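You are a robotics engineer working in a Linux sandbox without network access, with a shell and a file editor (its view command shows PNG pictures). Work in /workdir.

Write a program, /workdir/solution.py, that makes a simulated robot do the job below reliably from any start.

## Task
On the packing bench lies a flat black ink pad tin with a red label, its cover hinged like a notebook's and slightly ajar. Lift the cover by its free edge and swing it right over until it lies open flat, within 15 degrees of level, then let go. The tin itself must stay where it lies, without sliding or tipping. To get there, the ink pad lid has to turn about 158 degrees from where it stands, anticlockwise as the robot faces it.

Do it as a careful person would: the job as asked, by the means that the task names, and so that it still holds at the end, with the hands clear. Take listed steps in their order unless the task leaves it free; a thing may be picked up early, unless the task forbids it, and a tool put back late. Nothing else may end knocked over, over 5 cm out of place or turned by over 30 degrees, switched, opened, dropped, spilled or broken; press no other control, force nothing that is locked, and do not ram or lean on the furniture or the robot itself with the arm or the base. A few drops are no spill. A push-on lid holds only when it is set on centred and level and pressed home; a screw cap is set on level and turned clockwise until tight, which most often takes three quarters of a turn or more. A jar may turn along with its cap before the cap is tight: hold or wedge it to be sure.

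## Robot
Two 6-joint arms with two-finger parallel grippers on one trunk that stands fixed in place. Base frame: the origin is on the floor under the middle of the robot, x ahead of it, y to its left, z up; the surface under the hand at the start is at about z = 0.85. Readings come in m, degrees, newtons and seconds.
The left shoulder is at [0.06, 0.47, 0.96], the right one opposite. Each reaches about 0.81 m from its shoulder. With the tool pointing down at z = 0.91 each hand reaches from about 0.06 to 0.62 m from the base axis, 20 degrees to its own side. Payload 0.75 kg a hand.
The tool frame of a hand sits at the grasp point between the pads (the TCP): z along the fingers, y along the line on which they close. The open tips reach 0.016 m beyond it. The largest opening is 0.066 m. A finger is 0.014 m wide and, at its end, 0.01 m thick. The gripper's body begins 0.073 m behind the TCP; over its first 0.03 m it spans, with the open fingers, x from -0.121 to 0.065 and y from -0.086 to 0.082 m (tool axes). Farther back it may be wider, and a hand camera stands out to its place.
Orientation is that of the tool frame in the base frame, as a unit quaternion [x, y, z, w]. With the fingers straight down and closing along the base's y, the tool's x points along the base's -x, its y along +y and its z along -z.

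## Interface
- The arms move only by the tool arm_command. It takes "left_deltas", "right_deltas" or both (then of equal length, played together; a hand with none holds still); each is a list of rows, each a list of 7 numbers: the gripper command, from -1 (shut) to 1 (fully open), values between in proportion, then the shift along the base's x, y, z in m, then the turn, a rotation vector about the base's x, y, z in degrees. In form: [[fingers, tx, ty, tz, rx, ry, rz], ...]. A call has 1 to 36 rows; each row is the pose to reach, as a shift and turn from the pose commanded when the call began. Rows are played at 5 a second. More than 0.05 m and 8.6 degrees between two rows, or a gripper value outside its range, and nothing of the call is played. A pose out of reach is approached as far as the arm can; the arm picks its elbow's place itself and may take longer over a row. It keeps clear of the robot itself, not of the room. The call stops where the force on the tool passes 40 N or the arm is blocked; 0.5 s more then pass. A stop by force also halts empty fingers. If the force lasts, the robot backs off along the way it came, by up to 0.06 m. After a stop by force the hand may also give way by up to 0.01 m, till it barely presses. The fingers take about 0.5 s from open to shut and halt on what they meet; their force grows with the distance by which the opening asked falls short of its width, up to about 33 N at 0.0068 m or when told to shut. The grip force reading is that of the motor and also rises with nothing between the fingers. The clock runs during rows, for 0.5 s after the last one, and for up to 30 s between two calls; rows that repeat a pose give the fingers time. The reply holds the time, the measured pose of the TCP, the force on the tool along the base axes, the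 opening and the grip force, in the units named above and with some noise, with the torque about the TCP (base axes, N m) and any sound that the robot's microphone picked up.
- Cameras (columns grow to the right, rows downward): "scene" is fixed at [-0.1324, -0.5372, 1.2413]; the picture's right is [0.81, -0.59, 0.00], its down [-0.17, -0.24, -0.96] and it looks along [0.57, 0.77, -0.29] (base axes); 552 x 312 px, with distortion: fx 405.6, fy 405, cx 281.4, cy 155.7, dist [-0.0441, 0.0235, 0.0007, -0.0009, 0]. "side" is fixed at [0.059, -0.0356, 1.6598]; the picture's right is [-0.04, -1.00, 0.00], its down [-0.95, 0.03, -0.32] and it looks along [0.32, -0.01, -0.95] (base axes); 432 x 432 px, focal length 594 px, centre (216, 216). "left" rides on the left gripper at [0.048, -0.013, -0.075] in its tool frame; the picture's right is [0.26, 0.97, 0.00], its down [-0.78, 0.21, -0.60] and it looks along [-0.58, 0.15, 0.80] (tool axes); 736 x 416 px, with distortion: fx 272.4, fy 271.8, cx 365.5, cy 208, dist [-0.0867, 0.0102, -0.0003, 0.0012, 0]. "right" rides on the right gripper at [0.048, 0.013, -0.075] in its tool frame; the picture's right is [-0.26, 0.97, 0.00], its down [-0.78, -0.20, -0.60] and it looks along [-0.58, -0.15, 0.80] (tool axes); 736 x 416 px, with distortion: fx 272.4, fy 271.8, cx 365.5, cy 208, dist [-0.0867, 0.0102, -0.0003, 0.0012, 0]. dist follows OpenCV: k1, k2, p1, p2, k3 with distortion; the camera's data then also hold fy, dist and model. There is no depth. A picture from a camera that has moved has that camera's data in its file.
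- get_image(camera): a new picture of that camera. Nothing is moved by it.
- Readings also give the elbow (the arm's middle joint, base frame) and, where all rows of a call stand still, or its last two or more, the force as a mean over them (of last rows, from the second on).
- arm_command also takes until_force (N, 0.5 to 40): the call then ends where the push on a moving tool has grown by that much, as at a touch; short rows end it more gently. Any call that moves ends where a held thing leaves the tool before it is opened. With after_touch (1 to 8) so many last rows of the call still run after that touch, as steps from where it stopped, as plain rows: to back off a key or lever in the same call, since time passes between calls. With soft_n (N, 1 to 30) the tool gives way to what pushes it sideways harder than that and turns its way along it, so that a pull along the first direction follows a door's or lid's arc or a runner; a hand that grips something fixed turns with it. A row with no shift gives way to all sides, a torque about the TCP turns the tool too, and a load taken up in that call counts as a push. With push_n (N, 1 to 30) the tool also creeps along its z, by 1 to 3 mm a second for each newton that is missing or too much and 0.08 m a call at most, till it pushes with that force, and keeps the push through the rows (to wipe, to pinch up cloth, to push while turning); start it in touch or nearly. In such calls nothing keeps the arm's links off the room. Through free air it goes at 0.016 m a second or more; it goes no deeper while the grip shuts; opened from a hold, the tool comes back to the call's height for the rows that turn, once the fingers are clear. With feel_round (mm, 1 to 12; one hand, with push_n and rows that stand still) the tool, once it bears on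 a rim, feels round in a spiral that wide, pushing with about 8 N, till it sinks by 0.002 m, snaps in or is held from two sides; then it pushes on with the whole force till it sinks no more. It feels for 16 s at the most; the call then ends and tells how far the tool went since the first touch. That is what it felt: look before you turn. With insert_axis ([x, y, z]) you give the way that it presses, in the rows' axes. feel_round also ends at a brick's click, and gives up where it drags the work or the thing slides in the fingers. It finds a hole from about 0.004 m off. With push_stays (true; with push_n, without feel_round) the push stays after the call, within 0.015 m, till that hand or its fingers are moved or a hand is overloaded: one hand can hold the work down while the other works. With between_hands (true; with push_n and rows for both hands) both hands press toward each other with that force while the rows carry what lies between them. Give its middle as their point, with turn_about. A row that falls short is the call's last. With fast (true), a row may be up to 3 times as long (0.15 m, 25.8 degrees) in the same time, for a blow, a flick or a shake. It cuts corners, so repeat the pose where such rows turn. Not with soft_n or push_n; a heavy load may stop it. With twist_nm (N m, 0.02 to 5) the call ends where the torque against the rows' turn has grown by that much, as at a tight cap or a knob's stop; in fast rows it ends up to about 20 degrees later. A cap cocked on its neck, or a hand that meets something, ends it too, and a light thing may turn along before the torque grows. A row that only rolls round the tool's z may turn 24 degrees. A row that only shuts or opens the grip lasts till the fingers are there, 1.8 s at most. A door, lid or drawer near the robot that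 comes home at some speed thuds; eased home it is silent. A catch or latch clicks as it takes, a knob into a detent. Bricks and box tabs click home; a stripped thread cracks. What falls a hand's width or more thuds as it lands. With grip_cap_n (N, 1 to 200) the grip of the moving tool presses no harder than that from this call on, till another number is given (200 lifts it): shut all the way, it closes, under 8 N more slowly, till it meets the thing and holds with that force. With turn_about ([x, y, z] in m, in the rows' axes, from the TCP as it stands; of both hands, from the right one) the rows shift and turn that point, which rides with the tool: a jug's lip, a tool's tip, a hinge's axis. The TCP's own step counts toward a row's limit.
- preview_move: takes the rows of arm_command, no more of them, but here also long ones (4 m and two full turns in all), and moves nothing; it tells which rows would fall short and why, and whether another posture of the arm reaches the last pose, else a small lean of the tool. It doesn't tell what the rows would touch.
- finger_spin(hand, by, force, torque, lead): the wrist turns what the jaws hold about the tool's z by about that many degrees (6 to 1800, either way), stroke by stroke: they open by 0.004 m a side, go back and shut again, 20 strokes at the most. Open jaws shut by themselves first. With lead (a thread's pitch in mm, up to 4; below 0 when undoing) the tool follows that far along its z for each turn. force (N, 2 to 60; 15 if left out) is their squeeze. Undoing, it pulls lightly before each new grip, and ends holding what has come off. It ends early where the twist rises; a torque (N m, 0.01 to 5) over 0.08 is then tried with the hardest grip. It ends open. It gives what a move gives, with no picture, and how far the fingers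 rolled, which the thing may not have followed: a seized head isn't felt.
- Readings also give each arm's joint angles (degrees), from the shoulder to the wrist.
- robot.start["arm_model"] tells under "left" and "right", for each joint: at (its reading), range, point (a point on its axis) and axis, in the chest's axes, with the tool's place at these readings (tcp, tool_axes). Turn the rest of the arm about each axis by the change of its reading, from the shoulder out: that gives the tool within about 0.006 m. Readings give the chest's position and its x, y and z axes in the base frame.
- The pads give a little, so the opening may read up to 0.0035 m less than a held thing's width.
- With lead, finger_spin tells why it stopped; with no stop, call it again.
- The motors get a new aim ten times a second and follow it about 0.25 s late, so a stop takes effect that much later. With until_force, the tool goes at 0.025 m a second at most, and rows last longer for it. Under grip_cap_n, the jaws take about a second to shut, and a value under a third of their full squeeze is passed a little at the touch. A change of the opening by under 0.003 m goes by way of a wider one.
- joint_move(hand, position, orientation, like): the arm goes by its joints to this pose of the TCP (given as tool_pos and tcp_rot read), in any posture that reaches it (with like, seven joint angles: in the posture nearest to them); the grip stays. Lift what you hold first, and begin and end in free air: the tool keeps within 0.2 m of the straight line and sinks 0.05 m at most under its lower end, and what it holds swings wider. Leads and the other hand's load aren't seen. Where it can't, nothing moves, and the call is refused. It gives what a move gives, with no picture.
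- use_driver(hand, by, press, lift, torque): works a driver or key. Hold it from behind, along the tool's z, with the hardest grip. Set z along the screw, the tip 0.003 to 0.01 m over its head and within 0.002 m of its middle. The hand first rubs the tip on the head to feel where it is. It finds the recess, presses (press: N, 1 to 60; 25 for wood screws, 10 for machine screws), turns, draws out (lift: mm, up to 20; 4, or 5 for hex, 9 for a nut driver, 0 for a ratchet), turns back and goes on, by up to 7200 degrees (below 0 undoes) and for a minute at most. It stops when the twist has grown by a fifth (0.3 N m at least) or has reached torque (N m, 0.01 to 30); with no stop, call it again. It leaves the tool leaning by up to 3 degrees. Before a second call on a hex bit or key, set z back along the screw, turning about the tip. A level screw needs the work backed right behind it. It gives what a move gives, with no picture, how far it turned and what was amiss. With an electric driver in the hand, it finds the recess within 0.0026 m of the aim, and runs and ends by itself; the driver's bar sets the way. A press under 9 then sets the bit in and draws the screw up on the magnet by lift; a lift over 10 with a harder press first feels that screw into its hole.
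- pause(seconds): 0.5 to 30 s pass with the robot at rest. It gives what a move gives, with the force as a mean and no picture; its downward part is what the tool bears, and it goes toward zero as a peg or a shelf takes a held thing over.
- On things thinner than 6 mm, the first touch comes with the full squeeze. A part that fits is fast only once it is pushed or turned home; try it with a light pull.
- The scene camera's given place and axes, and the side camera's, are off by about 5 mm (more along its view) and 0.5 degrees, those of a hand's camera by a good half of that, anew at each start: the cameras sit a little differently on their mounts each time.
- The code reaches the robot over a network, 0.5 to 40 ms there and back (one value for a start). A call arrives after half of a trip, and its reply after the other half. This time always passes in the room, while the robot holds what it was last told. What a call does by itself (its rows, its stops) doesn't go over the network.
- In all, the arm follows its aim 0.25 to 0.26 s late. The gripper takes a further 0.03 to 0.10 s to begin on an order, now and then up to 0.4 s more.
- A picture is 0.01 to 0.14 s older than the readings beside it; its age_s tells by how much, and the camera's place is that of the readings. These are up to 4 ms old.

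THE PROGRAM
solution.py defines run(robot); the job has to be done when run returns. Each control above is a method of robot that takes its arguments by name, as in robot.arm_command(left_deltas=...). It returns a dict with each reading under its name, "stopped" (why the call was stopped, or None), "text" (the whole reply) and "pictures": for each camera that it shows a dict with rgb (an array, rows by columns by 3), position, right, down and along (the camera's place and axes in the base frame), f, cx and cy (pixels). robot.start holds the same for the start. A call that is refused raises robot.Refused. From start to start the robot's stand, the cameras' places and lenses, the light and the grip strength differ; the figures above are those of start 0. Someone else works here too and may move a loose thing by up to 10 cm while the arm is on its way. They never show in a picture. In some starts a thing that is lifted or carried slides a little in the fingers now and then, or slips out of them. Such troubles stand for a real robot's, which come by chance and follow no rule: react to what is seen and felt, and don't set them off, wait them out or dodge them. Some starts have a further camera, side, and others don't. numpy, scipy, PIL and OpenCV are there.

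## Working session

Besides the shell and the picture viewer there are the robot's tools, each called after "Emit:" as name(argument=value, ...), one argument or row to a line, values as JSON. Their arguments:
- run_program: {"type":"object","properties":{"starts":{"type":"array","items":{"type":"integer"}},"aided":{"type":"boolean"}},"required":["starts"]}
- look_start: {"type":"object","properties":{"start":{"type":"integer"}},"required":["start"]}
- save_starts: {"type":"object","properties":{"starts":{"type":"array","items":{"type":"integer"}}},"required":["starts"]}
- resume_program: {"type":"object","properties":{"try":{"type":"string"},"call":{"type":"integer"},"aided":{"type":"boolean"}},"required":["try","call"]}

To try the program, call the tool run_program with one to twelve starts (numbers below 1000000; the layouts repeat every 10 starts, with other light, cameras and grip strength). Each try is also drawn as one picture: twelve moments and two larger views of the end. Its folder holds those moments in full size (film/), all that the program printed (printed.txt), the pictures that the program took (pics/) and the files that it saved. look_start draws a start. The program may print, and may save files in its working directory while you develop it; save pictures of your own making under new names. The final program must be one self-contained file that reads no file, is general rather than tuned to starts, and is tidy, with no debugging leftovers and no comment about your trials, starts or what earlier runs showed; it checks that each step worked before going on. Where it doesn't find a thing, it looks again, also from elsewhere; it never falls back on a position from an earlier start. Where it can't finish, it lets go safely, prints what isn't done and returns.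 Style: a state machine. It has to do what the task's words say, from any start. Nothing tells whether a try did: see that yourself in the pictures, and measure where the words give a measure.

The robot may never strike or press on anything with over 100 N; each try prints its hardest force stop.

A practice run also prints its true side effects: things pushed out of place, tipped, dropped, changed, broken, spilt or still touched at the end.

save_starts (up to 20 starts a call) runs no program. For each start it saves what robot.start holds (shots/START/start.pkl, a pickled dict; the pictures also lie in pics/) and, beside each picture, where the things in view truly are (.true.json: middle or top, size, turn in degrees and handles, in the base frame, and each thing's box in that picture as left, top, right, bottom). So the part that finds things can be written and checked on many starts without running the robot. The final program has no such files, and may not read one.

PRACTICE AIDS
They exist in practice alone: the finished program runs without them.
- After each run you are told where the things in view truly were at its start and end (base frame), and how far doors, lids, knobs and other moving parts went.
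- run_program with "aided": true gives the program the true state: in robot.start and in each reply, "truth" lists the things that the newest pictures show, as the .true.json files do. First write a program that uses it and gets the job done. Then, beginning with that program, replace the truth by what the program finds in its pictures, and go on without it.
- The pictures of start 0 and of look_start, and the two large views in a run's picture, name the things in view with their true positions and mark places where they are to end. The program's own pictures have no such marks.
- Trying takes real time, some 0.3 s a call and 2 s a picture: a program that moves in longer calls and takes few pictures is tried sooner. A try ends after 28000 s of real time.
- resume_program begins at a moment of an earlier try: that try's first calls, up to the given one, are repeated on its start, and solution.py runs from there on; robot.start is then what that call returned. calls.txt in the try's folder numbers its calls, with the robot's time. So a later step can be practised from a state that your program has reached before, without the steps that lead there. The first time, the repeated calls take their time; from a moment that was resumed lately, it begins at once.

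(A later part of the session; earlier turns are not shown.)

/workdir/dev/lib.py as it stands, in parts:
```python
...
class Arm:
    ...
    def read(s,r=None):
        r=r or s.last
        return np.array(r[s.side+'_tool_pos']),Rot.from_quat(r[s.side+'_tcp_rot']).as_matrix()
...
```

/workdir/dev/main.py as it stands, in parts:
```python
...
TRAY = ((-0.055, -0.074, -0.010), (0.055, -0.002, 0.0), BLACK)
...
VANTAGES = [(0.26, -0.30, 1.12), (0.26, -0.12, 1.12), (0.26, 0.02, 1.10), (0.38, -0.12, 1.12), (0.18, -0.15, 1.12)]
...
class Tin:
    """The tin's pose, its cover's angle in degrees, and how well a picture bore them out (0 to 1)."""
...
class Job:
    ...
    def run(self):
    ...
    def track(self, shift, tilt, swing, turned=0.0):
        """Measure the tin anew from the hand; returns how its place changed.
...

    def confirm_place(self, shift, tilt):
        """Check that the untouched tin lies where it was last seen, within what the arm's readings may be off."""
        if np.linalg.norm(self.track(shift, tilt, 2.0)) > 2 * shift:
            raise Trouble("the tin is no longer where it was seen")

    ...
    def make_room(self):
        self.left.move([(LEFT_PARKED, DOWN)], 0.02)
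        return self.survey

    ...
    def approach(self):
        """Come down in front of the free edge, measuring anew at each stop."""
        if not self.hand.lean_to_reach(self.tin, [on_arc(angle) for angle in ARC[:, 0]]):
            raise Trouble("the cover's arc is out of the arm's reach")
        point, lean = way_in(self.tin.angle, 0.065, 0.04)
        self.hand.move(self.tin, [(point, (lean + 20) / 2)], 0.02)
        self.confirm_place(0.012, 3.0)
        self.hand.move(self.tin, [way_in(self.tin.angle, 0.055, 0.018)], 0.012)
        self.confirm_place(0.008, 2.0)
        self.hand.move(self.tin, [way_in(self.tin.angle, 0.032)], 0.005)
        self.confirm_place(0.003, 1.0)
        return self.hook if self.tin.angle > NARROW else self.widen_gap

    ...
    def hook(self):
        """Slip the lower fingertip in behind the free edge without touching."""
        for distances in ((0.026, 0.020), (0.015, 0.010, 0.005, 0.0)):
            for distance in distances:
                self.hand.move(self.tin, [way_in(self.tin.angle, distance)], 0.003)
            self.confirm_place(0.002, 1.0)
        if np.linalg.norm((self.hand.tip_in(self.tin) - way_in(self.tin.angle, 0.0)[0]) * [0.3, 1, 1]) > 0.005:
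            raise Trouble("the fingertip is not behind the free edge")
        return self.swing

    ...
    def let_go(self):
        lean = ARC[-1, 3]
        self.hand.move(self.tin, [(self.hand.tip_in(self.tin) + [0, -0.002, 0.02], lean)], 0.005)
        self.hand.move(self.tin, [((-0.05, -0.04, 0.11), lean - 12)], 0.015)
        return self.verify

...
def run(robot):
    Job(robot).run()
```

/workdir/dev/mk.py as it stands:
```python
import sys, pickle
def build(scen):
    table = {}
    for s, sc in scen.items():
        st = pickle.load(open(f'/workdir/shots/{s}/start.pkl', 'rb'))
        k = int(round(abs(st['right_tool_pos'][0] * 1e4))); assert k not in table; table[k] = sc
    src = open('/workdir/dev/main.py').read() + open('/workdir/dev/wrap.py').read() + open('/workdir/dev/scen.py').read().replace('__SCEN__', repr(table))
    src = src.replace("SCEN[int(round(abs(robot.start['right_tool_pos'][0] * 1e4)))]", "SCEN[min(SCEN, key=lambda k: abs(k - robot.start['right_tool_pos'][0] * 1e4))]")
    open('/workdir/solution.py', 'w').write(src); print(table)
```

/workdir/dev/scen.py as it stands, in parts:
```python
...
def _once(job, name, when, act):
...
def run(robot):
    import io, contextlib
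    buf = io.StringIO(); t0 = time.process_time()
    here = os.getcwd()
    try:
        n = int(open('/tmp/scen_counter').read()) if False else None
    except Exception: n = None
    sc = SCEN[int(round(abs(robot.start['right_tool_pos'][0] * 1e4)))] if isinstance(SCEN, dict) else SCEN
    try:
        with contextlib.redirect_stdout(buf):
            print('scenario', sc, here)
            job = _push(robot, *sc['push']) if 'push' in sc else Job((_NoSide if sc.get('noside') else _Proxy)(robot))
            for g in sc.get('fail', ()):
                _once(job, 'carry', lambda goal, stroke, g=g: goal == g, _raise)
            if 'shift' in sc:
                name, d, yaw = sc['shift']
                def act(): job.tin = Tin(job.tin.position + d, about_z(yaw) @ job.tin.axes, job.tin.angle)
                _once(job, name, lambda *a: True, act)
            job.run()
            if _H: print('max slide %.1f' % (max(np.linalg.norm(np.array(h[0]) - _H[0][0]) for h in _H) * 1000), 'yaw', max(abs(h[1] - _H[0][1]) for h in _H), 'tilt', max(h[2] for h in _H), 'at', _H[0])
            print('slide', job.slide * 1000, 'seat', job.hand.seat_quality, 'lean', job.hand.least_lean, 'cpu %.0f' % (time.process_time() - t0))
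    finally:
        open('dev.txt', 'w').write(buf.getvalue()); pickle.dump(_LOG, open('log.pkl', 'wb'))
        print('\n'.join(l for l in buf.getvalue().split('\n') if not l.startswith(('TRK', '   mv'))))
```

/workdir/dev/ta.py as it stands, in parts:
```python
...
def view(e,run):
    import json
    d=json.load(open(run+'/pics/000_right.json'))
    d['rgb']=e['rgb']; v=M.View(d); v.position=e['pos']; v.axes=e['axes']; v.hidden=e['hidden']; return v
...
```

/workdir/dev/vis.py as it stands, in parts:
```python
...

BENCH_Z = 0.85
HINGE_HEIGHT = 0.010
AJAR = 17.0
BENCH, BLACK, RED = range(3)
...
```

Emit:
run_program(
  starts=[0,1,2,4,5],
  aided=true,
)

```text
start 0: the program ran to its end; ended at 100 s after 80 calls; force stops 0; side effects: none; picture: runs/013_start0/film.png
truly, at the start (base frame, m): ink pad lid middle [0.36, -0.098, 0.877], turned to 17.4 degrees (shut 0.0, open 175.0); red ink pad middle [0.36, -0.098, 0.857], turned 0.0 degrees; pink tampon box middle [0.555, 0.16, 0.9], turned -87.0 degrees; pink tampon box middle [0.57, 0.0, 0.9], turned -99.0 degrees; scale power switch middle [0.489, -0.362, 0.872], turned to -9.0 degrees (shut -9.0, open 9.0); yellow pad pack middle [0.69, 0.14, 0.904], turned -95.0 degrees; yellow pad pack middle [0.64, 0.32, 0.904], turned -76.0 degrees; blue liner pack middle [0.71, -0.04, 0.891], turned -86.0 degrees; bench scale middle [0.575, -0.42, 0.859], turned -90.0 degrees
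truly, at the end (base frame, m): ink pad lid middle [0.36, -0.022, 0.861], turned to 170.2 degrees (shut 0.0, open 175.0); red ink pad middle [0.36, -0.097, 0.857], turned 0.0 degrees; pink tampon box middle [0.57, 0.0, 0.9], turned -99.0 degrees; scale power switch middle [0.489, -0.362, 0.872], turned to -9.0 degrees (shut -9.0, open 9.0); pink tampon box middle [0.555, 0.16, 0.9], turned -87.0 degrees; yellow pad pack middle [0.64, 0.32, 0.904], turned -76.0 degrees; blue liner pack middle [0.71, -0.04, 0.891], turned -86.0 degrees; bench scale middle [0.575, -0.42, 0.859], turned -90.0 degrees
truly, parts that move: ink pad lid turns from 0 (shut) to 175 (open) degrees: 17.4 at the start, -0 to 170.2 on the way, 170.2 at the end; scale power switch turns from -9 (shut) to 9 (open) degrees: -9 at the start, -9 to -9 on the way, -9 at the end
scenario {'push': ([(0, -0.055)], 25.0, 0.01)} /workdir/runs/013_start0
Done: the cover lies open, 9 degrees from level.
max slide 1.0 yaw 1.0 tilt 0 at ([0.36, -0.098, 0.857], 0.0, 0)
slide [0.5 0.1] seat 1.0 lean 0.0 cpu 7

start 1: the program ran to its end; ended at 108 s after 85 calls; force stops 0; side effects: none; picture: runs/013_start1/film.png
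truly, at the start (base frame, m): ink pad lid middle [0.36, 0.002, 0.877], turned to 17.4 degrees (shut 0.0, open 175.0); red ink pad middle [0.36, 0.002, 0.857], turned 0.0 degrees; pink tampon box middle [0.555, 0.26, 0.9], turned -87.0 degrees; pink tampon box middle [0.57, 0.1, 0.9], turned -99.0 degrees; yellow pad pack middle [0.69, 0.24, 0.904], turned -95.0 degrees; yellow pad pack middle [0.64, 0.42, 0.904], turned -76.0 degrees; bench scale middle [0.575, -0.32, 0.859], turned -90.0 degrees; blue liner pack middle [0.71, 0.06, 0.891], turned -86.0 degrees
truly, at the end (base frame, m): ink pad lid middle [0.36, 0.078, 0.862], turned to 168.9 degrees (shut 0.0, open 175.0); red ink pad middle [0.359, 0.003, 0.857], turned -1.0 degrees; pink tampon box middle [0.57, 0.1, 0.9], turned -99.0 degrees; pink tampon box middle [0.555, 0.26, 0.9], turned -87.0 degrees; yellow pad pack middle [0.64, 0.42, 0.904], turned -76.0 degrees; blue liner pack middle [0.71, 0.06, 0.891], turned -86.0 degrees; bench scale tare button middle [0.489, -0.375, 0.869], slid to -0.0 (shut 0.0, open 0.002); bench scale middle [0.575, -0.32, 0.859], turned -90.0 degrees
truly, parts that move: ink pad lid turns from 0 (shut) to 175 (open) degrees: 17.4 at the start, 5.8 to 168.9 on the way, 168.9 at the end; scale power switch turns from -9 (shut) to 9 (open) degrees: -9 at the start, -9 to -9 on the way, -9 at the end; bench scale tare button slides from 0 (shut) to 2 (open) mm: -0 at the start, -0 to -0 on the way, -0 at the end
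scenario {'push': ([(0, -0.055)], 25.0, 0.016)} /workdir/runs/013_start1
approach: the tin is no longer where it was seen
Done: the cover lies open, 9 degrees from level.
max slide 1.4 yaw 1.0 tilt 0 at ([0.36, 0.002, 0.857], 0.0, 0)
slide [-1.4 -1.4] seat 1.0 lean 0.0 cpu 9

start 2: the program ran to its end; ended at 95 s after 77 calls; force stops 0; side effects: none; picture: runs/013_start2/film.png
truly, at the start (base frame, m): ink pad lid middle [0.36, -0.048, 0.877], turned to 17.4 degrees (shut 0.0, open 175.0); red ink pad middle [0.36, -0.048, 0.857], turned 0.0 degrees; pink tampon box middle [0.555, 0.21, 0.9], turned -87.0 degrees; scale power switch middle [0.489, -0.312, 0.872], turned to -9.0 degrees (shut -9.0, open 9.0); pink tampon box middle [0.57, 0.05, 0.9], turned -99.0 degrees; bench scale middle [0.575, -0.37, 0.859], turned -90.0 degrees; yellow pad pack middle [0.69, 0.19, 0.904], turned -95.0 degrees; yellow pad pack middle [0.64, 0.37, 0.904], turned -76.0 degrees; blue liner pack middle [0.71, 0.01, 0.891], turned -86.0 degrees
truly, at the end (base frame, m): ink pad lid middle [0.36, 0.028, 0.862], turned to 169.0 degrees (shut 0.0, open 175.0); red ink pad middle [0.36, -0.046, 0.857], turned 0.0 degrees; pink tampon box middle [0.57, 0.05, 0.9], turned -99.0 degrees; scale power switch middle [0.489, -0.312, 0.872], turned to -9.0 degrees (shut -9.0, open 9.0); pink tampon box middle [0.555, 0.21, 0.9], turned -87.0 degrees; yellow pad pack middle [0.64, 0.37, 0.904], turned -76.0 degrees; blue liner pack middle [0.71, 0.01, 0.891], turned -86.0 degrees; bench scale middle [0.575, -0.37, 0.859], turned -90.0 degrees
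truly, parts that move: ink pad lid turns from 0 (shut) to 175 (open) degrees: 17.4 at the start, 9.1 to 169 on the way, 169 at the end; scale power switch turns from -9 (shut) to 9 (open) degrees: -9 at the start, -9 to -9 on the way, -9 at the end
scenario {'push': ([(0, -0.055)], 25.0, 0.021)} /workdir/runs/013_start2
Done: the cover lies open, 9 degrees from level.
max slide 2.0 yaw 0.0 tilt 0 at ([0.36, -0.048, 0.857], 0.0, 0)
slide [ 3.5 -1.9] seat 1.0 lean 0.0 cpu 7

start 4: the program ran to its end; ended at 97 s after 78 calls; force stops 0; side effects: ink pad was pushed out of place; picture: runs/013_start4/film.png
truly, at the start (base frame, m): ink pad lid middle [0.36, 0.002, 0.877], turned to 17.4 degrees (shut 0.0, open 175.0); red ink pad middle [0.36, 0.002, 0.857], turned 0.0 degrees; scale power switch middle [0.489, -0.262, 0.872], turned to -9.0 degrees (shut -9.0, open 9.0); pink tampon box middle [0.555, 0.26, 0.9], turned -87.0 degrees; bench scale tare button middle [0.489, -0.375, 0.869], slid to -0.0 (shut 0.0, open 0.002); pink tampon box middle [0.57, 0.1, 0.9], turned -99.0 degrees; bench scale middle [0.575, -0.32, 0.859], turned -90.0 degrees; blue liner pack middle [0.71, 0.06, 0.891], turned -86.0 degrees
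truly, at the end (base frame, m): ink pad lid middle [0.293, 0.085, 0.862], turned to 170.0 degrees (shut 0.0, open 175.0); red ink pad middle [0.287, 0.01, 0.857], turned -5.0 degrees; pink tampon box middle [0.57, 0.1, 0.9], turned -99.0 degrees; pink tampon box middle [0.555, 0.26, 0.9], turned -87.0 degrees; yellow pad pack middle [0.64, 0.42, 0.904], turned -76.0 degrees; scale power switch middle [0.489, -0.262, 0.872], turned to -9.0 degrees (shut -9.0, open 9.0)
truly, parts that move: ink pad lid turns from 0 (shut) to 175 (open) degrees: 17.4 at the start, 5.7 to 170 on the way, 170 at the end; scale power switch turns from -9 (shut) to 9 (open) degrees: -9 at the start, -9 to -9 on the way, -9 at the end; bench scale tare button slides from 0 (shut) to 2 (open) mm: -0 at the start, -0 to -0 on the way, -0 at the end; reader power switch turns from -9 (shut) to 9 (open) degrees: -9 at the start, -9 to -9 on the way, -9 at the end
scenario {'push': ([(0.08, -0.034), (-0.015, -0.034)], 25.0)} /workdir/runs/013_start4
Done: the cover lies open, 8 degrees from level.
max slide 2.0 yaw 1.0 tilt 0 at ([0.287, 0.008, 0.857], -6.0, 0)
slide [ 3.3 -5.5] seat 1.0 lean 0.0 cpu 6

start 5: the program ran to its end; ended at 96 s after 78 calls; force stops 0; side effects: ink pad was pushed out of place; picture: runs/013_start5/film.png
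truly, at the start (base frame, m): ink pad lid middle [0.36, -0.048, 0.877], turned to 17.4 degrees (shut 0.0, open 175.0); red ink pad middle [0.36, -0.048, 0.857], turned 0.0 degrees; scale power switch middle [0.489, -0.312, 0.872], turned to -9.0 degrees (shut -9.0, open 9.0); pink tampon box middle [0.57, 0.05, 0.9], turned -99.0 degrees; pink tampon box middle [0.555, 0.21, 0.9], turned -87.0 degrees; bench scale middle [0.575, -0.37, 0.859], turned -90.0 degrees; blue liner pack middle [0.71, 0.01, 0.891], turned -86.0 degrees
truly, at the end (base frame, m): ink pad lid middle [0.41, 0.034, 0.861], turned to 170.3 degrees (shut 0.0, open 175.0); red ink pad middle [0.419, -0.04, 0.857], turned 6.0 degrees; pink tampon box middle [0.57, 0.05, 0.9], turned -99.0 degrees; scale power switch middle [0.489, -0.312, 0.872], turned to -9.0 degrees (shut -9.0, open 9.0); pink tampon box middle [0.555, 0.21, 0.9], turned -87.0 degrees; blue liner pack middle [0.71, 0.01, 0.891], turned -86.0 degrees; yellow pad pack middle [0.64, 0.37, 0.904], turned -76.0 degrees; bench scale middle [0.575, -0.37, 0.859], turned -90.0 degrees; yellow pad pack middle [0.69, 0.19, 0.904], turned -95.0 degrees
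truly, parts that move: ink pad lid turns from 0 (shut) to 175 (open) degrees: 17.4 at the start, 7.6 to 170.3 on the way, 170.3 at the end; scale power switch turns from -9 (shut) to 9 (open) degrees: -9 at the start, -9 to -9 on the way, -9 at the end; reader power switch turns from -9 (shut) to 9 (open) degrees: -9 at the start, -9 to -9 on the way, -9 at the end; reader clear key slides from 0 (shut) to 3 (open) mm: -0 at the start, -0 to -0 on the way, -0 at the end
scenario {'push': ([(-0.08, -0.034), (-0.005, -0.034)], 25.0)} /workdir/runs/013_start5
Done: the cover lies open, 9 degrees from level.
max slide 1.4 yaw 1.0 tilt 0 at ([0.418, -0.041, 0.857], 7.0, 0)
slide [ 3.2 -1.7] seat 1.0 lean 0.0 cpu 7
```

```bash
cd /workdir/dev; sed -E 's/ sag .*//' ../runs/013_start1/dev.txt | grep -v '^   mv' | head -12 | cut -c1-200; cat > st2.py <<'E'
import re, glob, numpy as np
np.set_printoptions(precision=2, suppress=True, linewidth=200)
D={};Q={}
for f in sorted(glob.glob('../runs/*/dev.txt')):
    if int(f.split('/')[2][:3])<8: continue
    for l in open(f):
        if l.startswith('TRK'):
            q=float(re.search(r' q([\d.]+)',l)[1]); d=float(re.search(r' d([\d.]+)',l)[1]); s=float(re.match(r'TRK\s+([-\d.]+)->\s*([-\d.]+)',l)[2])
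            rn=np.array(re.search(r'rn \[([^\]]*)\]',l)[1].split(),float); r=np.hypot(*rn[1:])
            k='verify' if rn[0]<-30 else 'a1' if r>137 and s<20 else 'a2' if r>115 and s<20 else 'a3' if r>90 and s<20 else 'hook' if s<20 else 'carry' if r<75 and abs(rn[2])<8 else 'other'
            D.setdefault(k,[]).append(d); Q.setdefault(k,[]).append(q)
for k in D: print(k,len(D[k]),'d median %.1f'%np.median(D[k]),np.sort(D[k])[-5:],'q',np.sort(Q[k])[:5])
E
python st2.py
```

```text
scenario {'push': ([(0, -0.055)], 25.0, 0.016)} /workdir/runs/013_start1
TRK  17.7-> 17.2 q0.99 d12.9 P [365.1  44.3 863.2] off [-2.  -0.3 -0.3  5.6  0.2  0.2] rn [   0.6 -143.6   33.2] {'lid': 17.4, 'tin': ([0.36, 0.002, 0.857], 0.0, 0)}
TRK  17.2-> 17.2 q0.99 d0.7 P [365.4  44.1 862.5] off [-2.  -0.3 -0.3  5.6  0.2  0.2] rn [  -0.4 -123.4   12.2] {'lid': 17.4, 'tin': ([0.36, 0.002, 0.857], 0.0, 0)}
TRK   9.2->  5.8 q1.00 d26.1 P [375.5  26.6 860.2] off [-4.7 -0.3 -0.3  5.5  2.4 -2.3] rn [   1.4 -144.4   43.4] {'lid': 5.8, 'tin': ([0.36, 0.002, 0.857], 0.0, 0)}
approach: the tin is no longer where it was seen
TRK   8.4->  5.7 q1.00 d7.6 P [381.   21.9 861.4] off [-5.7 -0.3 -0.3  6.1  2.7 -3.4] rn [   6.2 -139.8   42.3] {'lid': 5.8, 'tin': ([0.36, 0.002, 0.857], 0.0, 0)}
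TRK   5.7->  5.6 q0.95 d15.0 P [372.7  34.3 859.9] off [-3.7  0.   0.   5.7  1.4 -1.6] rn [  -4.  -124.8   16.6] {'lid': 5.8, 'tin': ([0.36, 0.002, 0.857], 0.0, 0)}
TRK   5.6->  5.4 q1.00 d0.9 P [372.3  35.1 859.5] off [-3.5  0.1  0.1  5.7  1.3 -1.4] rn [ -3.6 -95.5   1.6] {'lid': 5.8, 'tin': ([0.36, 0.002, 0.857], 0.0, 0)}
TRK  24.0-> 25.3 q0.99 d3.4 P [369.7  37.2 859.2] off [-3.4  0.   0.   5.6  1.3 -1.2] rn [  2.9 -97.4  -6.9] {'lid': 25.6, 'tin': ([0.359, 0.003, 0.857], -1.0, 0)}
TRK  25.3-> 25.3 q1.00 d0.5 P [369.5  37.6 859.4] off [-3.3 -0.  -0.   5.6  1.4 -1.1] rn [ -0.5 -83.8  -9.5] {'lid': 25.6, 'tin': ([0.359, 0.003, 0.857], -1.0, 0)}
TRK  25.3-> 25.3 q0.98 d0.5 P [369.7  38.  859.4] off [-3.2 -0.  -0.   5.6  1.4 -1. ] rn [ -1.  -64.5  -6.9] {'lid': 25.6, 'tin': ([0.359, 0.003, 0.857], -1.0, 0)}
TRK  45.0-> 47.9 q0.99 d1.7 P [369.3  37.  858.1] off [-3.2 -0.1 -0.1  5.6  1.4 -1. ] rn [  0.9 -70.8   0.8] {'lid': 48.0, 'tin': ([0.359, 0.002, 0.857], -1.0, 0)}
a1 63 d median 8.1 [14.4 14.6 18.9 22.9 26.1] q [0.91 0.93 0.94 0.95 0.96]
a2 62 d median 2.8 [13.  13.  13.7 15.  15.9] q [0.92 0.93 0.93 0.93 0.93]
a3 51 d median 0.7 [1.2 1.3 1.3 1.4 1.5] q [0.92 0.93 0.93 0.93 0.94]
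hook 92 d median 0.4 [8.5 8.8 9.5 9.7 9.8] q [0.91 0.92 0.93 0.93 0.93]
carry 328 d median 0.6 [2.3 2.3 2.5 2.6 3. ] q [0.86 0.87 0.87 0.87 0.88]
verify 37 d median 2.3 [3.7 3.8 3.9 4.1 4.3] q [0.88 0.96 0.98 0.98 0.98]
other 42 d median 1.6 [ 6.4  6.5  7.1 13.8 18.1] q [0.82 0.83 0.83 0.9  0.93]
```

```bash
cd /workdir/dev; python - <<'E'
s=open('main.py').read()
s=s.replace('''    def confirm_place(self, shift, tilt):
        """Check that the untouched tin lies where it was last seen, within what the arm's readings may be off."""
        if np.linalg.norm(self.track(shift, tilt, 2.0)) > 2 * shift:
''','''    def confirm_place(self):
        """Check from close by that the untouched tin lies where it was last seen."""
        if np.linalg.norm(self.track(0.0025, 1.0, 2.0)) > 0.005:
''')
s=s.replace("self.confirm_place(0.012, 3.0)","self.track(0.012, 3.0, 3.0)").replace("self.confirm_place(0.008, 2.0)","self.track(0.008, 2.0, 2.0)")
s=s.replace("self.confirm_place(0.003, 1.0)","self.confirm_place()").replace("self.confirm_place(0.002, 1.0)","self.confirm_place()")
open('main.py','w').write(s)
E
sed -n '1,62p' main.py; echo ...; sed -n '/^class Job/,$p' main.py; awk 'length>120' main.py; python -m pyflakes main.py 2>&1 | head
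```

```text
"""Open the ink pad tin: hook one fingertip under the cover's free edge and carry it round the hinge.

The tin is light and its hinge holds by friction, so the cover is never clamped: it rests on the
fingertip, which follows the hinge's arc. The hand camera measures the tin against that fingertip.
"""
import functools

import cv2
import numpy as np
from scipy.ndimage import gaussian_filter1d, map_coordinates
from scipy.spatial.transform import Rotation

# The tin. Its frame: origin in the middle of the hinge, x along the hinge, y away from the tray, z up.
# Boxes are (low corner, high corner, colour); those of the cover are given for the shut tin.
BENCH, BLACK, RED = range(3)
TRAY = ((-0.055, -0.074, -0.010), (0.055, -0.002, 0.0), BLACK)
PAD = ((-0.0497, -0.0687, -0.005), (0.0497, -0.008, 0.0029), RED)
HINGE = ((-0.054, -0.003, -0.002), (0.054, 0.002, 0.001), BLACK)
COVER = ((-0.055, -0.074, 0.0002), (0.055, -0.002, 0.007), BLACK)
TAB = ((-0.015, -0.080, 0.0028), (0.015, -0.073, 0.0052), BLACK)
LABEL = ((-0.0462, -0.064, 0.007), (0.0462, -0.012, 0.007001), RED)
PARTS = [(TRAY, False), (PAD, False), (HINGE, False), (COVER, True), (TAB, True), (LABEL, True)]
HINGE_Z = 0.86

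# Cover angles in degrees: the least that lets the fingertip in, as it is found, the least that counts
# as flat, and the aim, which lies midway between that and the hinge's stop.
NARROW, AJAR, FLAT, AIM = 14.0, 17.0, 165.0, 169.5

# The open hand, in tool axes. The outline is that of the finger on the +y side: outer edge, end, inner edge.
FINGER_OUTLINE = np.array([[0.0127, 0.0517, -0.0226], [0.0049, 0.035, 0.016], [0.0049, 0.033, 0.016],
                           [-0.0049, 0.033, 0.016], [-0.0187, 0.0368, -0.0226]])
FINGERTIP = np.array([0.0, -0.033, 0.016])
DOWN = np.diag([-1.0, 1.0, -1.0])

# The arm's joints: how far a command has to lead before a joint moves, how far it usually gives to
# gravity, and how far its reading may be off.
FRICTION = np.radians([0.2, 0.95, 0.42, 0.1, 0.1, 0.1])
SAG = np.radians([0.1, -0.1, -0.8, -0.5, 0.1, 0.1])
READING_ERROR = np.radians([3.0, 0.7, 0.7, 3.0, 3.0, 3.0])
LIMIT_MARGIN = np.radians([3.0, 3.0, 20.0, 3.0, 3.0, 3.0])

# The fingertip's way. Columns: cover angle; the tip's distance from the hinge along the cover and its
# depth in the cover's hollow (m); the tool's lean from the vertical. At first the tip slides outward
# under the rim, so that friction offsets the finger's sideways push on the tin.
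ARC = np.array([[10.0, 0.0640, -0.0016, 58.0],
                [17.0, 0.0640, -0.0016, 58.0],
                [30.0, 0.0668, 0.0004, 58.0],
                [45.0, 0.0695, 0.0013, 57.0],
                [60.0, 0.0680, 0.0029, 55.0],
                [80.0, 0.0660, 0.0055, 52.0],
                [120.0, 0.0640, 0.0052, 46.0],
                [140.0, 0.0633, 0.0044, 44.0],
                [160.0, 0.0626, 0.0013, 42.5],
                [175.0, 0.0620, -0.0008, 42.0]])
CHECKPOINTS = (30.0, 45.0, 65.0, 90.0, 115.0, 135.0, 156.0)
LEFT_PARKED = np.array([0.30, 0.42, 1.10])
VANTAGES = [(0.26, -0.30, 1.12), (0.26, -0.12, 1.12), (0.26, 0.02, 1.10), (0.38, -0.12, 1.12), (0.18, -0.15, 1.12)]
OVERVIEWS = [((-0.045, -0.09, 0.125), 20.0), ((-0.07, -0.12, 0.125), 35.0), ((-0.02, -0.15, 0.11), 45.0)]
MAX_RETRIES = 4


class Trouble(Exception):
...
class Job:
    """The state machine. Each state does a step, checks it and returns the next state, or None at the end."""

    def __init__(self, robot):
        self.robot = robot
        self.left, self.hand = Arm(robot, "left"), Hand(robot)
        self.tin = None
        self.slide = np.zeros(2)
        self.retries = 0

    def run(self):
        state = self.make_room
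        while state:
            try:
                state = state()
            except Trouble as trouble:
                print(f"{state.__name__}: {trouble}")
                state = self.back_off

    # ------------------------------------------------------------ helpers

    def sighting(self, cameras, tilt):
        """The tin as these cameras, whose aim is unsure by so many degrees, show it now; else None."""
        views = (View(self.robot.get_image(camera=camera)["pictures"][camera])
                 for camera in cameras if camera in self.robot.start["pictures"])
        return best_of((find_tin(view, self.tin.angle if self.tin else AJAR, tilt) for view in views), 0.85)

    def track(self, shift, tilt, swing, turned=0.0):
        """Measure the tin anew from the hand; returns how its place changed.

        Its place (m), its axes and its cover (degrees) are unsure by so much, and the cover should have turned.
        """
        view = self.hand.look()
        guess = Tin(self.tin.position, self.tin.axes, self.tin.angle + turned)
        seen = best_of((guess.aligned(view, reach).fitted(view, shift, tilt, swing) for reach in (0, 15, 45)), 0.85)
        if seen.quality < 0.6 or degrees_between(seen.axes, guess.axes) > 3 * tilt + 2:
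            raise Trouble("the hand camera does not show the tin as expected")
        self.tin = self.hand.levelled(seen, guess.yaw)
        return self.tin.position - guess.position

    def confirm_place(self):
        """Check from close by that the untouched tin lies where it was last seen."""
        if np.linalg.norm(self.track(0.0025, 1.0, 2.0)) > 0.005:
            raise Trouble("the tin is no longer where it was seen")

    def carry(self, goal, stroke):
        """Carry the cover along the arc to this angle, in corrected strokes, and check that only the cover moved."""
        start = arc_angle(self.hand.tip_in(self.tin))
        strokes = max(1, int(np.ceil((goal - start) / stroke)))
        for pair in np.linspace(start, goal, 2 * strokes + 1)[1:].reshape(-1, 2):
            self.hand.move(self.tin, [on_arc(angle) for angle in pair], 0.004)
        shift = self.track(0.003, 0.5, 4.0, turned=goal - self.tin.angle)
        self.slide += shift[:2]
        if self.tin.angle < goal - 10 or np.linalg.norm(shift) > 0.007:
            raise Trouble("the cover does not follow the fingertip as it should")

    # ------------------------------------------------------------ states

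    def make_room(self):
        self.left.move([(LEFT_PARKED, DOWN)], 0.02)
        return self.survey

    def survey(self):
        """Find the tin, if need be from other places; the fixed cameras come first, as they give its heading best."""
        for vantage in [None] + VANTAGES:
            if vantage:
                self.hand.arm.move([(np.array(vantage), DOWN)], 0.02)
            seen = self.sighting(("side", "scene"), 1.0) or self.sighting(("right", "left"), 6.0)
            if seen:
                self.tin = Tin(np.append(seen.position[:2], HINGE_Z), about_z(seen.yaw), seen.angle)
                return self.inspect
        raise Trouble("no camera shows the ink pad tin")

    def inspect(self):
        """From above, measure the camera's seat on the hand and the tin against the fingertip."""
        self.hand.least_lean, self.hand.arm.doubt = 0.0, np.diag(READING_ERROR ** 2)
        for place in OVERVIEWS:
            if not self.hand.reaches(self.tin, [place]):
                continue
            self.hand.move(self.tin, [place], 0.02)
            view = self.hand.look()
            nearby = self.tin.aligned(view, 45).fitted(view, 0.02, 6.0, 5.0)
            seen = best_of([find_tin(view, self.tin.angle, 6.0), nearby])
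            if seen.quality > 0.75 and self.hand.seat_quality > 0.7:
                if np.linalg.norm(seen.position - self.tin.position) > 0.06 or abs(seen.yaw - self.tin.yaw) > 15:
                    raise Trouble("the tin is no longer where it was seen")
                self.tin = self.hand.levelled(seen, self.tin.yaw)
                return self.approach if self.tin.angle < FLAT + 3 else self.verify
        raise Trouble("the hand camera gets no clear view of the tin and the fingertips")

    def approach(self):
        """Come down in front of the free edge, measuring anew at each stop."""
        if not self.hand.lean_to_reach(self.tin, [on_arc(angle) for angle in ARC[:, 0]]):
            raise Trouble("the cover's arc is out of the arm's reach")
        point, lean = way_in(self.tin.angle, 0.065, 0.04)
        self.hand.move(self.tin, [(point, (lean + 20) / 2)], 0.02)
        self.track(0.012, 3.0, 3.0)
        self.hand.move(self.tin, [way_in(self.tin.angle, 0.055, 0.018)], 0.012)
        self.track(0.008, 2.0, 2.0)
        self.hand.move(self.tin, [way_in(self.tin.angle, 0.032)], 0.005)
        self.confirm_place()
        return self.hook if self.tin.angle > NARROW else self.widen_gap

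    def widen_gap(self):
        """Raise a nearly shut cover by its tab, until the fingertip fits in between it and the pad."""
        start = self.tin.angle
        way = [(start - 2, radius) for radius in (0.090, 0.084, 0.080, 0.0765)]
        way += [(angle, 0.0765) for angle in np.arange(24, start, -4)[::-1]] + [(22, 0.085), (20, 0.096)]
        for angle, radius in way:
            self.hand.move(self.tin, [(about_x(-angle) @ [0, -radius, 0.001], ARC[0, 3])], 0.003)
        self.slide += self.track(0.003, 0.5, 8.0, turned=24 - start)[:2]
        if self.tin.angle < NARROW:
            raise Trouble("the tab did not raise the cover")
        return self.hook

    def hook(self):
        """Slip the lower fingertip in behind the free edge without touching."""
        for distances in ((0.026, 0.020), (0.015, 0.010, 0.005, 0.0)):
            for distance in distances:
                self.hand.move(self.tin, [way_in(self.tin.angle, distance)], 0.003)
            self.confirm_place()
        if np.linalg.norm((self.hand.tip_in(self.tin) - way_in(self.tin.angle, 0.0)[0]) * [0.3, 1, 1]) > 0.005:
            raise Trouble("the fingertip is not behind the free edge")
        return self.swing

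    def swing(self):
        """Carry the cover over from checkpoint to checkpoint, in short strokes while the tin slides most easily."""
        for goal in CHECKPOINTS:
            if goal > self.tin.angle + 5:
                self.carry(goal, 4.0 if goal <= 65 else 13.0)
        return self.lay_flat

    def lay_flat(self):
        """Ease the cover down the last degrees, short of the hinge's stop, past which the tin would tip."""
        for goal in AIM + np.arange(4.0):
            if self.tin.angle > FLAT + 2.5:
                break
            self.carry(goal, 18.0)
        return self.let_go

    def let_go(self):
        lean = ARC[-1, 3]
        self.hand.move(self.tin, [(self.hand.tip_in(self.tin) + [0, -0.002, 0.02], lean)], 0.005)
        self.hand.move(self.tin, [((-0.05, -0.04, 0.11), lean - 12)], 0.015)
        return self.verify

    def verify(self):
        """With the hand clear, measure the cover against the tray."""
        self.track(0.012, 0.7, 6.0)
        if self.tin.angle < FLAT + 1.5:
            raise Trouble("the cover does not lie flat yet")
        return self.finish

    def back_off(self):
        """Draw the fingertip out the way it came, rise, and start over while retries are left."""
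        tip, axes = self.hand.arm.pose
        if tip[2] < HINGE_Z + 0.10:
            out = tip - 0.04 * axes[:, 2]
            try:
                self.hand.arm.move([(out, axes)], 0.005)
                self.hand.arm.move([(np.append(out[:2], HINGE_Z + 0.14), axes)], 0.015)
            except Trouble as trouble:
                print(f"back_off: {trouble}")
        self.retries += 1
        return self.make_room if self.retries <= MAX_RETRIES else self.finish

    def finish(self):
        """Take the hand away and tell what is done and what is not."""
        tip, axes = self.hand.arm.pose
        try:
            self.hand.arm.move([(np.array([tip[0], tip[1] - 0.04, HINGE_Z + 0.17]), axes)], 0.02)
        except Trouble as trouble:
            print(f"finish: {trouble}")
        if self.tin is None:
            print("Not done: the ink pad tin was not found.")
        elif self.tin.angle < FLAT:
            print(f"Not done: the cover does not lie flat; it was last seen {self.tin.angle:.0f} degrees open.")
        elif np.linalg.norm(self.slide) > 0.01:
            print(f"Not as asked: the cover lies open, but the tin slid by {1000 * np.linalg.norm(self.slide):.0f} mm.")
        else:
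            print(f"Done: the cover lies open, {180 - self.tin.angle:.0f} degrees from level.")
        return None


def run(robot):
    Job(robot).run()
python3.13: No module named pyflakes
```

```bash
cd /workdir/dev; python - <<'E'
s=open('main.py').read()
s=s.replace('''HINGE_Z = 0.86
''','''BENCH_Z = 0.85
HINGE_Z = BENCH_Z - TRAY[0][2]
''')
s=s.replace('''LEFT_PARKED = np.array([0.30, 0.42, 1.10])
VANTAGES''','''
# Where the left fingertip waits and from where the right hand searches the bench (base frame), and
# from where it inspects the tin (a point in the tin's frame and the tool's lean).
LEFT_PARKED = np.array([0.30, 0.42, 1.10])
VANTAGES''')
s=s.replace('''    def make_room(self):
''','''    def make_room(self):
        """Take the left hand out of the right one's way and out of the cameras' view."""
''')
s=s.replace('''    def let_go(self):
''','''    def let_go(self):
        """Lift the fingertip off the cover and rise to where the hand camera shows the whole tin."""
''')
open('main.py','w').write(s)
s=open('scen.py').read()
s=s.replace('''            job.run()
''','''            if 'blind' in sc:
                orig, count = job.sighting, []
                def sighting(cameras, tilt):
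                    count.append(1)
                    return None if len(count) <= sc['blind'] or (sc.get('handonly') and 'side' in cameras) else orig(cameras, tilt)
                job.sighting = sighting
            if 'miss' in sc:
                def act(): job.tin = Tin(job.tin.position + sc['miss'], job.tin.axes, job.tin.angle)
                _once(job, 'carry', lambda goal, stroke: goal == 45., act)
            job.run()
''')
open('scen.py','w').write(s)
from mk import build
build({0:dict(blind=10),1:dict(blind=1000),2:dict(blind=0,handonly=True),6:dict(blind=2,handonly=True),4:dict(miss=(0,-0.025,-0.004))})
E
```

```text
{3125: {'blind': 10}, 3463: {'blind': 1000}, 3199: {'blind': 0, 'handonly': True}, 3874: {'blind': 2, 'handonly': True}, 3332: {'miss': (0, -0.025, -0.004)}}
```

Emit:
run_program(
  starts=[0,1,2,4,6],
  aided=true,
)

```text
start 0: the program ran to its end; ended at 80 s after 58 calls; force stops 0; side effects: none; picture: runs/014_start0/film.png
truly, at the start (base frame, m): ink pad lid middle [0.36, -0.098, 0.877], turned to 17.4 degrees (shut 0.0, open 175.0); red ink pad middle [0.36, -0.098, 0.857], turned 0.0 degrees; pink tampon box middle [0.555, 0.16, 0.9], turned -87.0 degrees; pink tampon box middle [0.57, 0.0, 0.9], turned -99.0 degrees; scale power switch middle [0.489, -0.362, 0.872], turned to -9.0 degrees (shut -9.0, open 9.0); yellow pad pack middle [0.69, 0.14, 0.904], turned -95.0 degrees; yellow pad pack middle [0.64, 0.32, 0.904], turned -76.0 degrees; blue liner pack middle [0.71, -0.04, 0.891], turned -86.0 degrees; bench scale middle [0.575, -0.42, 0.859], turned -90.0 degrees
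truly, at the end (base frame, m): ink pad lid middle [0.361, -0.023, 0.862], turned to 170.1 degrees (shut 0.0, open 175.0); red ink pad middle [0.36, -0.098, 0.857], turned 0.0 degrees; pink tampon box middle [0.57, 0.0, 0.9], turned -99.0 degrees; scale power switch middle [0.489, -0.362, 0.872], turned to -9.0 degrees (shut -9.0, open 9.0); pink tampon box middle [0.555, 0.16, 0.9], turned -87.0 degrees; yellow pad pack middle [0.64, 0.32, 0.904], turned -76.0 degrees; blue liner pack middle [0.71, -0.04, 0.891], turned -86.0 degrees; bench scale middle [0.575, -0.42, 0.859], turned -90.0 degrees
truly, parts that move: ink pad lid turns from 0 (shut) to 175 (open) degrees: 17.4 at the start, 17.4 to 170.1 on the way, 170.1 at the end; scale power switch turns from -9 (shut) to 9 (open) degrees: -9 at the start, -9 to -9 on the way, -9 at the end
scenario {'blind': 10} /workdir/runs/014_start0
survey: a pose is out of the right arm's reach
Done: the cover lies open, 9 degrees from level.
max slide 1.0 yaw 0.0 tilt 0 at ([0.36, -0.098, 0.857], 0.0, 0)
slide [ 2.3 -2.3] seat 1.0 lean 0.0 cpu 14

start 1: the program ran to its end; ended at 37 s after 16 calls; force stops 0; side effects: none; picture: runs/014_start1/film.png
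truly, at the start (base frame, m): ink pad lid middle [0.36, 0.002, 0.877], turned to 17.4 degrees (shut 0.0, open 175.0); red ink pad middle [0.36, 0.002, 0.857], turned 0.0 degrees; pink tampon box middle [0.555, 0.26, 0.9], turned -87.0 degrees; pink tampon box middle [0.57, 0.1, 0.9], turned -99.0 degrees; yellow pad pack middle [0.69, 0.24, 0.904], turned -95.0 degrees; yellow pad pack middle [0.64, 0.42, 0.904], turned -76.0 degrees; bench scale middle [0.575, -0.32, 0.859], turned -90.0 degrees; blue liner pack middle [0.71, 0.06, 0.891], turned -86.0 degrees
truly, at the end (base frame, m): ink pad lid middle [0.36, 0.002, 0.877], turned to 17.4 degrees (shut 0.0, open 175.0); red ink pad middle [0.36, 0.002, 0.857], turned 0.0 degrees; scale power switch middle [0.489, -0.262, 0.872], turned to -9.0 degrees (shut -9.0, open 9.0); pink tampon box middle [0.555, 0.26, 0.9], turned -87.0 degrees; yellow pad pack middle [0.64, 0.42, 0.904], turned -76.0 degrees; pink tampon box middle [0.57, 0.1, 0.9], turned -99.0 degrees; bench scale middle [0.575, -0.32, 0.859], turned -90.0 degrees
truly, parts that move: ink pad lid turns from 0 (shut) to 175 (open) degrees: 17.4 at the start, 17.4 to 17.4 on the way, 17.4 at the end; scale power switch turns from -9 (shut) to 9 (open) degrees: -9 at the start, -9 to -9 on the way, -9 at the end
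scenario {'blind': 1000} /workdir/runs/014_start1
survey: a pose is out of the right arm's reach
survey: a pose is out of the right arm's reach
survey: a pose is out of the right arm's reach
survey: a pose is out of the right arm's reach
survey: a pose is out of the right arm's reach
Not done: the ink pad tin was not found.
slide [0. 0.] seat 0.0 lean 0.0 cpu 1

start 2: the program ran to its end; ended at 67 s after 53 calls; force stops 0; side effects: none; picture: runs/014_start2/film.png
truly, at the start (base frame, m): ink pad lid middle [0.36, -0.048, 0.877], turned to 17.4 degrees (shut 0.0, open 175.0); red ink pad middle [0.36, -0.048, 0.857], turned 0.0 degrees; pink tampon box middle [0.555, 0.21, 0.9], turned -87.0 degrees; scale power switch middle [0.489, -0.312, 0.872], turned to -9.0 degrees (shut -9.0, open 9.0); pink tampon box middle [0.57, 0.05, 0.9], turned -99.0 degrees; bench scale middle [0.575, -0.37, 0.859], turned -90.0 degrees; yellow pad pack middle [0.69, 0.19, 0.904], turned -95.0 degrees; yellow pad pack middle [0.64, 0.37, 0.904], turned -76.0 degrees; blue liner pack middle [0.71, 0.01, 0.891], turned -86.0 degrees
truly, at the end (base frame, m): ink pad lid middle [0.36, 0.028, 0.863], turned to 168.4 degrees (shut 0.0, open 175.0); red ink pad middle [0.36, -0.047, 0.857], turned 0.0 degrees; pink tampon box middle [0.57, 0.05, 0.9], turned -99.0 degrees; scale power switch middle [0.489, -0.312, 0.872], turned to -9.0 degrees (shut -9.0, open 9.0); pink tampon box middle [0.555, 0.21, 0.9], turned -87.0 degrees; yellow pad pack middle [0.64, 0.37, 0.904], turned -76.0 degrees; blue liner pack middle [0.71, 0.01, 0.891], turned -86.0 degrees; bench scale middle [0.575, -0.37, 0.859], turned -90.0 degrees
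truly, parts that move: ink pad lid turns from 0 (shut) to 175 (open) degrees: 17.4 at the start, 17.4 to 168.4 on the way, 168.4 at the end; scale power switch turns from -9 (shut) to 9 (open) degrees: -9 at the start, -9 to -9 on the way, -9 at the end
scenario {'blind': 0, 'handonly': True} /workdir/runs/014_start2
Done: the cover lies open, 10 degrees from level.
max slide 1.0 yaw 0.0 tilt 0 at ([0.36, -0.048, 0.857], 0.0, 0)
slide [ 2.8 -2.4] seat 1.0 lean 0.0 cpu 14

start 4: the program ran to its end; ended at 85 s after 77 calls; force stops 0; side effects: none; picture: runs/014_start4/film.png
truly, at the start (base frame, m): ink pad lid middle [0.36, 0.002, 0.877], turned to 17.4 degrees (shut 0.0, open 175.0); red ink pad middle [0.36, 0.002, 0.857], turned 0.0 degrees; scale power switch middle [0.489, -0.262, 0.872], turned to -9.0 degrees (shut -9.0, open 9.0); pink tampon box middle [0.555, 0.26, 0.9], turned -87.0 degrees; bench scale tare button middle [0.489, -0.375, 0.869], slid to -0.0 (shut 0.0, open 0.002); pink tampon box middle [0.57, 0.1, 0.9], turned -99.0 degrees; bench scale middle [0.575, -0.32, 0.859], turned -90.0 degrees; blue liner pack middle [0.71, 0.06, 0.891], turned -86.0 degrees
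truly, at the end (base frame, m): ink pad lid middle [0.361, 0.077, 0.862], turned to 170.1 degrees (shut 0.0, open 175.0); red ink pad middle [0.361, 0.003, 0.857], turned 0.0 degrees; pink tampon box middle [0.57, 0.1, 0.9], turned -99.0 degrees; scale power switch middle [0.489, -0.262, 0.872], turned to -9.0 degrees (shut -9.0, open 9.0); pink tampon box middle [0.555, 0.26, 0.9], turned -87.0 degrees; yellow pad pack middle [0.64, 0.42, 0.904], turned -76.0 degrees; bench scale tare button middle [0.489, -0.375, 0.869], slid to -0.0 (shut 0.0, open 0.002); blue liner pack middle [0.71, 0.06, 0.891], turned -86.0 degrees; bench scale middle [0.575, -0.32, 0.859], turned -90.0 degrees
truly, parts that move: ink pad lid turns from 0 (shut) to 175 (open) degrees: 17.4 at the start, 17.4 to 170.1 on the way, 170.1 at the end; scale power switch turns from -9 (shut) to 9 (open) degrees: -9 at the start, -9 to -9 on the way, -9 at the end; bench scale tare button slides from 0 (shut) to 2 (open) mm: -0 at the start, -0 to -0 on the way, -0 at the end
scenario {'miss': (0, -0.025, -0.004)} /workdir/runs/014_start4
swing: the hand camera does not show the tin as expected
Done: the cover lies open, 10 degrees from level.
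max slide 1.4 yaw 0.0 tilt 0 at ([0.36, 0.002, 0.857], 0.0, 0)
slide [-2.7  2.4] seat 1.0 lean 0.0 cpu 7

start 6: the program ran to its end; ended at 64 s after 17 calls; force stops 0; side effects: none; picture: runs/014_start6/film.png
truly, at the start (base frame, m): ink pad lid middle [0.36, -0.098, 0.877], turned to 17.4 degrees (shut 0.0, open 175.0); scale power switch middle [0.489, -0.362, 0.872], turned to -9.0 degrees (shut -9.0, open 9.0); red ink pad middle [0.36, -0.098, 0.857], turned 0.0 degrees; bench scale middle [0.575, -0.42, 0.859], turned -90.0 degrees; pink tampon box middle [0.57, 0.0, 0.9], turned -99.0 degrees; pink tampon box middle [0.555, 0.16, 0.9], turned -87.0 degrees; goods-in card middle [0.555, -0.605, 0.85], turned -87.0 degrees; printer power switch middle [0.79, -0.37, 0.929], turned to -9.0 degrees (shut -9.0, open 9.0); blue liner pack middle [0.71, -0.04, 0.891], turned -86.0 degrees; print key middle [0.788, -0.446, 0.928], slid to -0.0 (shut 0.0, open 0.003); yellow pad pack middle [0.69, 0.14, 0.904], turned -95.0 degrees; printer lid latch middle [0.81, -0.41, 0.937], slid to -0.0 (shut 0.0, open 0.007)
truly, at the end (base frame, m): ink pad lid middle [0.36, -0.098, 0.877], turned to 17.4 degrees (shut 0.0, open 175.0); scale power switch middle [0.489, -0.362, 0.872], turned to -9.0 degrees (shut -9.0, open 9.0); red ink pad middle [0.36, -0.098, 0.857], turned 0.0 degrees; bench scale tare button middle [0.489, -0.475, 0.869], slid to -0.0 (shut 0.0, open 0.002); bench scale middle [0.575, -0.42, 0.859], turned -90.0 degrees; yellow pad pack middle [0.64, 0.32, 0.904], turned -76.0 degrees; pink tampon box middle [0.555, 0.16, 0.9], turned -87.0 degrees
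truly, parts that move: ink pad lid turns from 0 (shut) to 175 (open) degrees: 17.4 at the start, 17.4 to 17.4 on the way, 17.4 at the end; scale power switch turns from -9 (shut) to 9 (open) degrees: -9 at the start, -9 to -9 on the way, -9 at the end; printer power switch turns from -9 (shut) to 9 (open) degrees: -9 at the start, -9 to -9 on the way, -9 at the end; print key slides from 0 (shut) to 3 (open) mm: -0 at the start, -0 to -0 on the way, -0 at the end; printer lid latch slides from 0 (shut) to 7 (open) mm: -0 at the start, -0 to -0 on the way, -0 at the end; bench scale tare button slides from 0 (shut) to 2 (open) mm: -0 at the start, -0 to -0 on the way, -0 at the end
scenario {'blind': 2, 'handonly': True} /workdir/runs/014_start6
inspect: the hand camera gets no clear view of the tin and the fingertips
inspect: the hand camera gets no clear view of the tin and the fingertips
inspect: the hand camera gets no clear view of the tin and the fingertips
inspect: the hand camera gets no clear view of the tin and the fingertips
inspect: the hand camera gets no clear view of the tin and the fingertips
Not done: the cover does not lie flat; it was last seen 163 degrees open.
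slide [0. 0.] seat 0.0 lean 0.0 cpu 51
```

Emit:
save_starts(
  starts=[50,51,52,53,54,55,56,57,58,59,7001,7002,7003,7004,7005,50006,50007,50008,900009,900010],
)

```text
shots/50: start.pkl, pics/000_scene.true.json, pics/000_right.true.json, pics/000_left.true.json, pics/000_side.true.json
shots/51: start.pkl, pics/000_scene.true.json, pics/000_right.true.json, pics/000_left.true.json, pics/000_side.true.json
shots/52: start.pkl, pics/000_scene.true.json, pics/000_right.true.json, pics/000_left.true.json, pics/000_side.true.json
shots/53: start.pkl, pics/000_scene.true.json, pics/000_right.true.json, pics/000_left.true.json, pics/000_side.true.json
shots/54: start.pkl, pics/000_scene.true.json, pics/000_right.true.json, pics/000_left.true.json, pics/000_side.true.json
shots/55: start.pkl, pics/000_scene.true.json, pics/000_right.true.json, pics/000_left.true.json, pics/000_side.true.json
shots/56: start.pkl, pics/000_scene.true.json, pics/000_right.true.json, pics/000_left.true.json, pics/000_side.true.json
shots/57: start.pkl, pics/000_scene.true.json, pics/000_right.true.json, pics/000_left.true.json, pics/000_side.true.json
shots/58: start.pkl, pics/000_scene.true.json, pics/000_right.true.json, pics/000_left.true.json, pics/000_side.true.json
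shots/59: start.pkl, pics/000_scene.true.json, pics/000_right.true.json, pics/000_left.true.json, pics/000_side.true.json
shots/7001: start.pkl, pics/000_scene.true.json, pics/000_right.true.json, pics/000_left.true.json, pics/000_side.true.json
shots/7002: start.pkl, pics/000_scene.true.json, pics/000_right.true.json, pics/000_left.true.json, pics/000_side.true.json
shots/7003: start.pkl, pics/000_scene.true.json, pics/000_right.true.json, pics/000_left.true.json, pics/000_side.true.json
shots/7004: start.pkl, pics/000_scene.true.json, pics/000_right.true.json, pics/000_left.true.json, pics/000_side.true.json
shots/7005: start.pkl, pics/000_scene.true.json, pics/000_right.true.json, pics/000_left.true.json, pics/000_side.true.json
shots/50006: start.pkl, pics/000_scene.true.json, pics/000_right.true.json, pics/000_left.true.json, pics/000_side.true.json
shots/50007: start.pkl, pics/000_scene.true.json, pics/000_right.true.json, pics/000_left.true.json, pics/000_side.true.json
shots/50008: start.pkl, pics/000_scene.true.json, pics/000_right.true.json, pics/000_left.true.json, pics/000_side.true.json
shots/900009: start.pkl, pics/000_scene.true.json, pics/000_right.true.json, pics/000_left.true.json, pics/000_side.true.json
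shots/900010: start.pkl, pics/000_scene.true.json, pics/000_right.true.json, pics/000_left.true.json, pics/000_side.true.json
```

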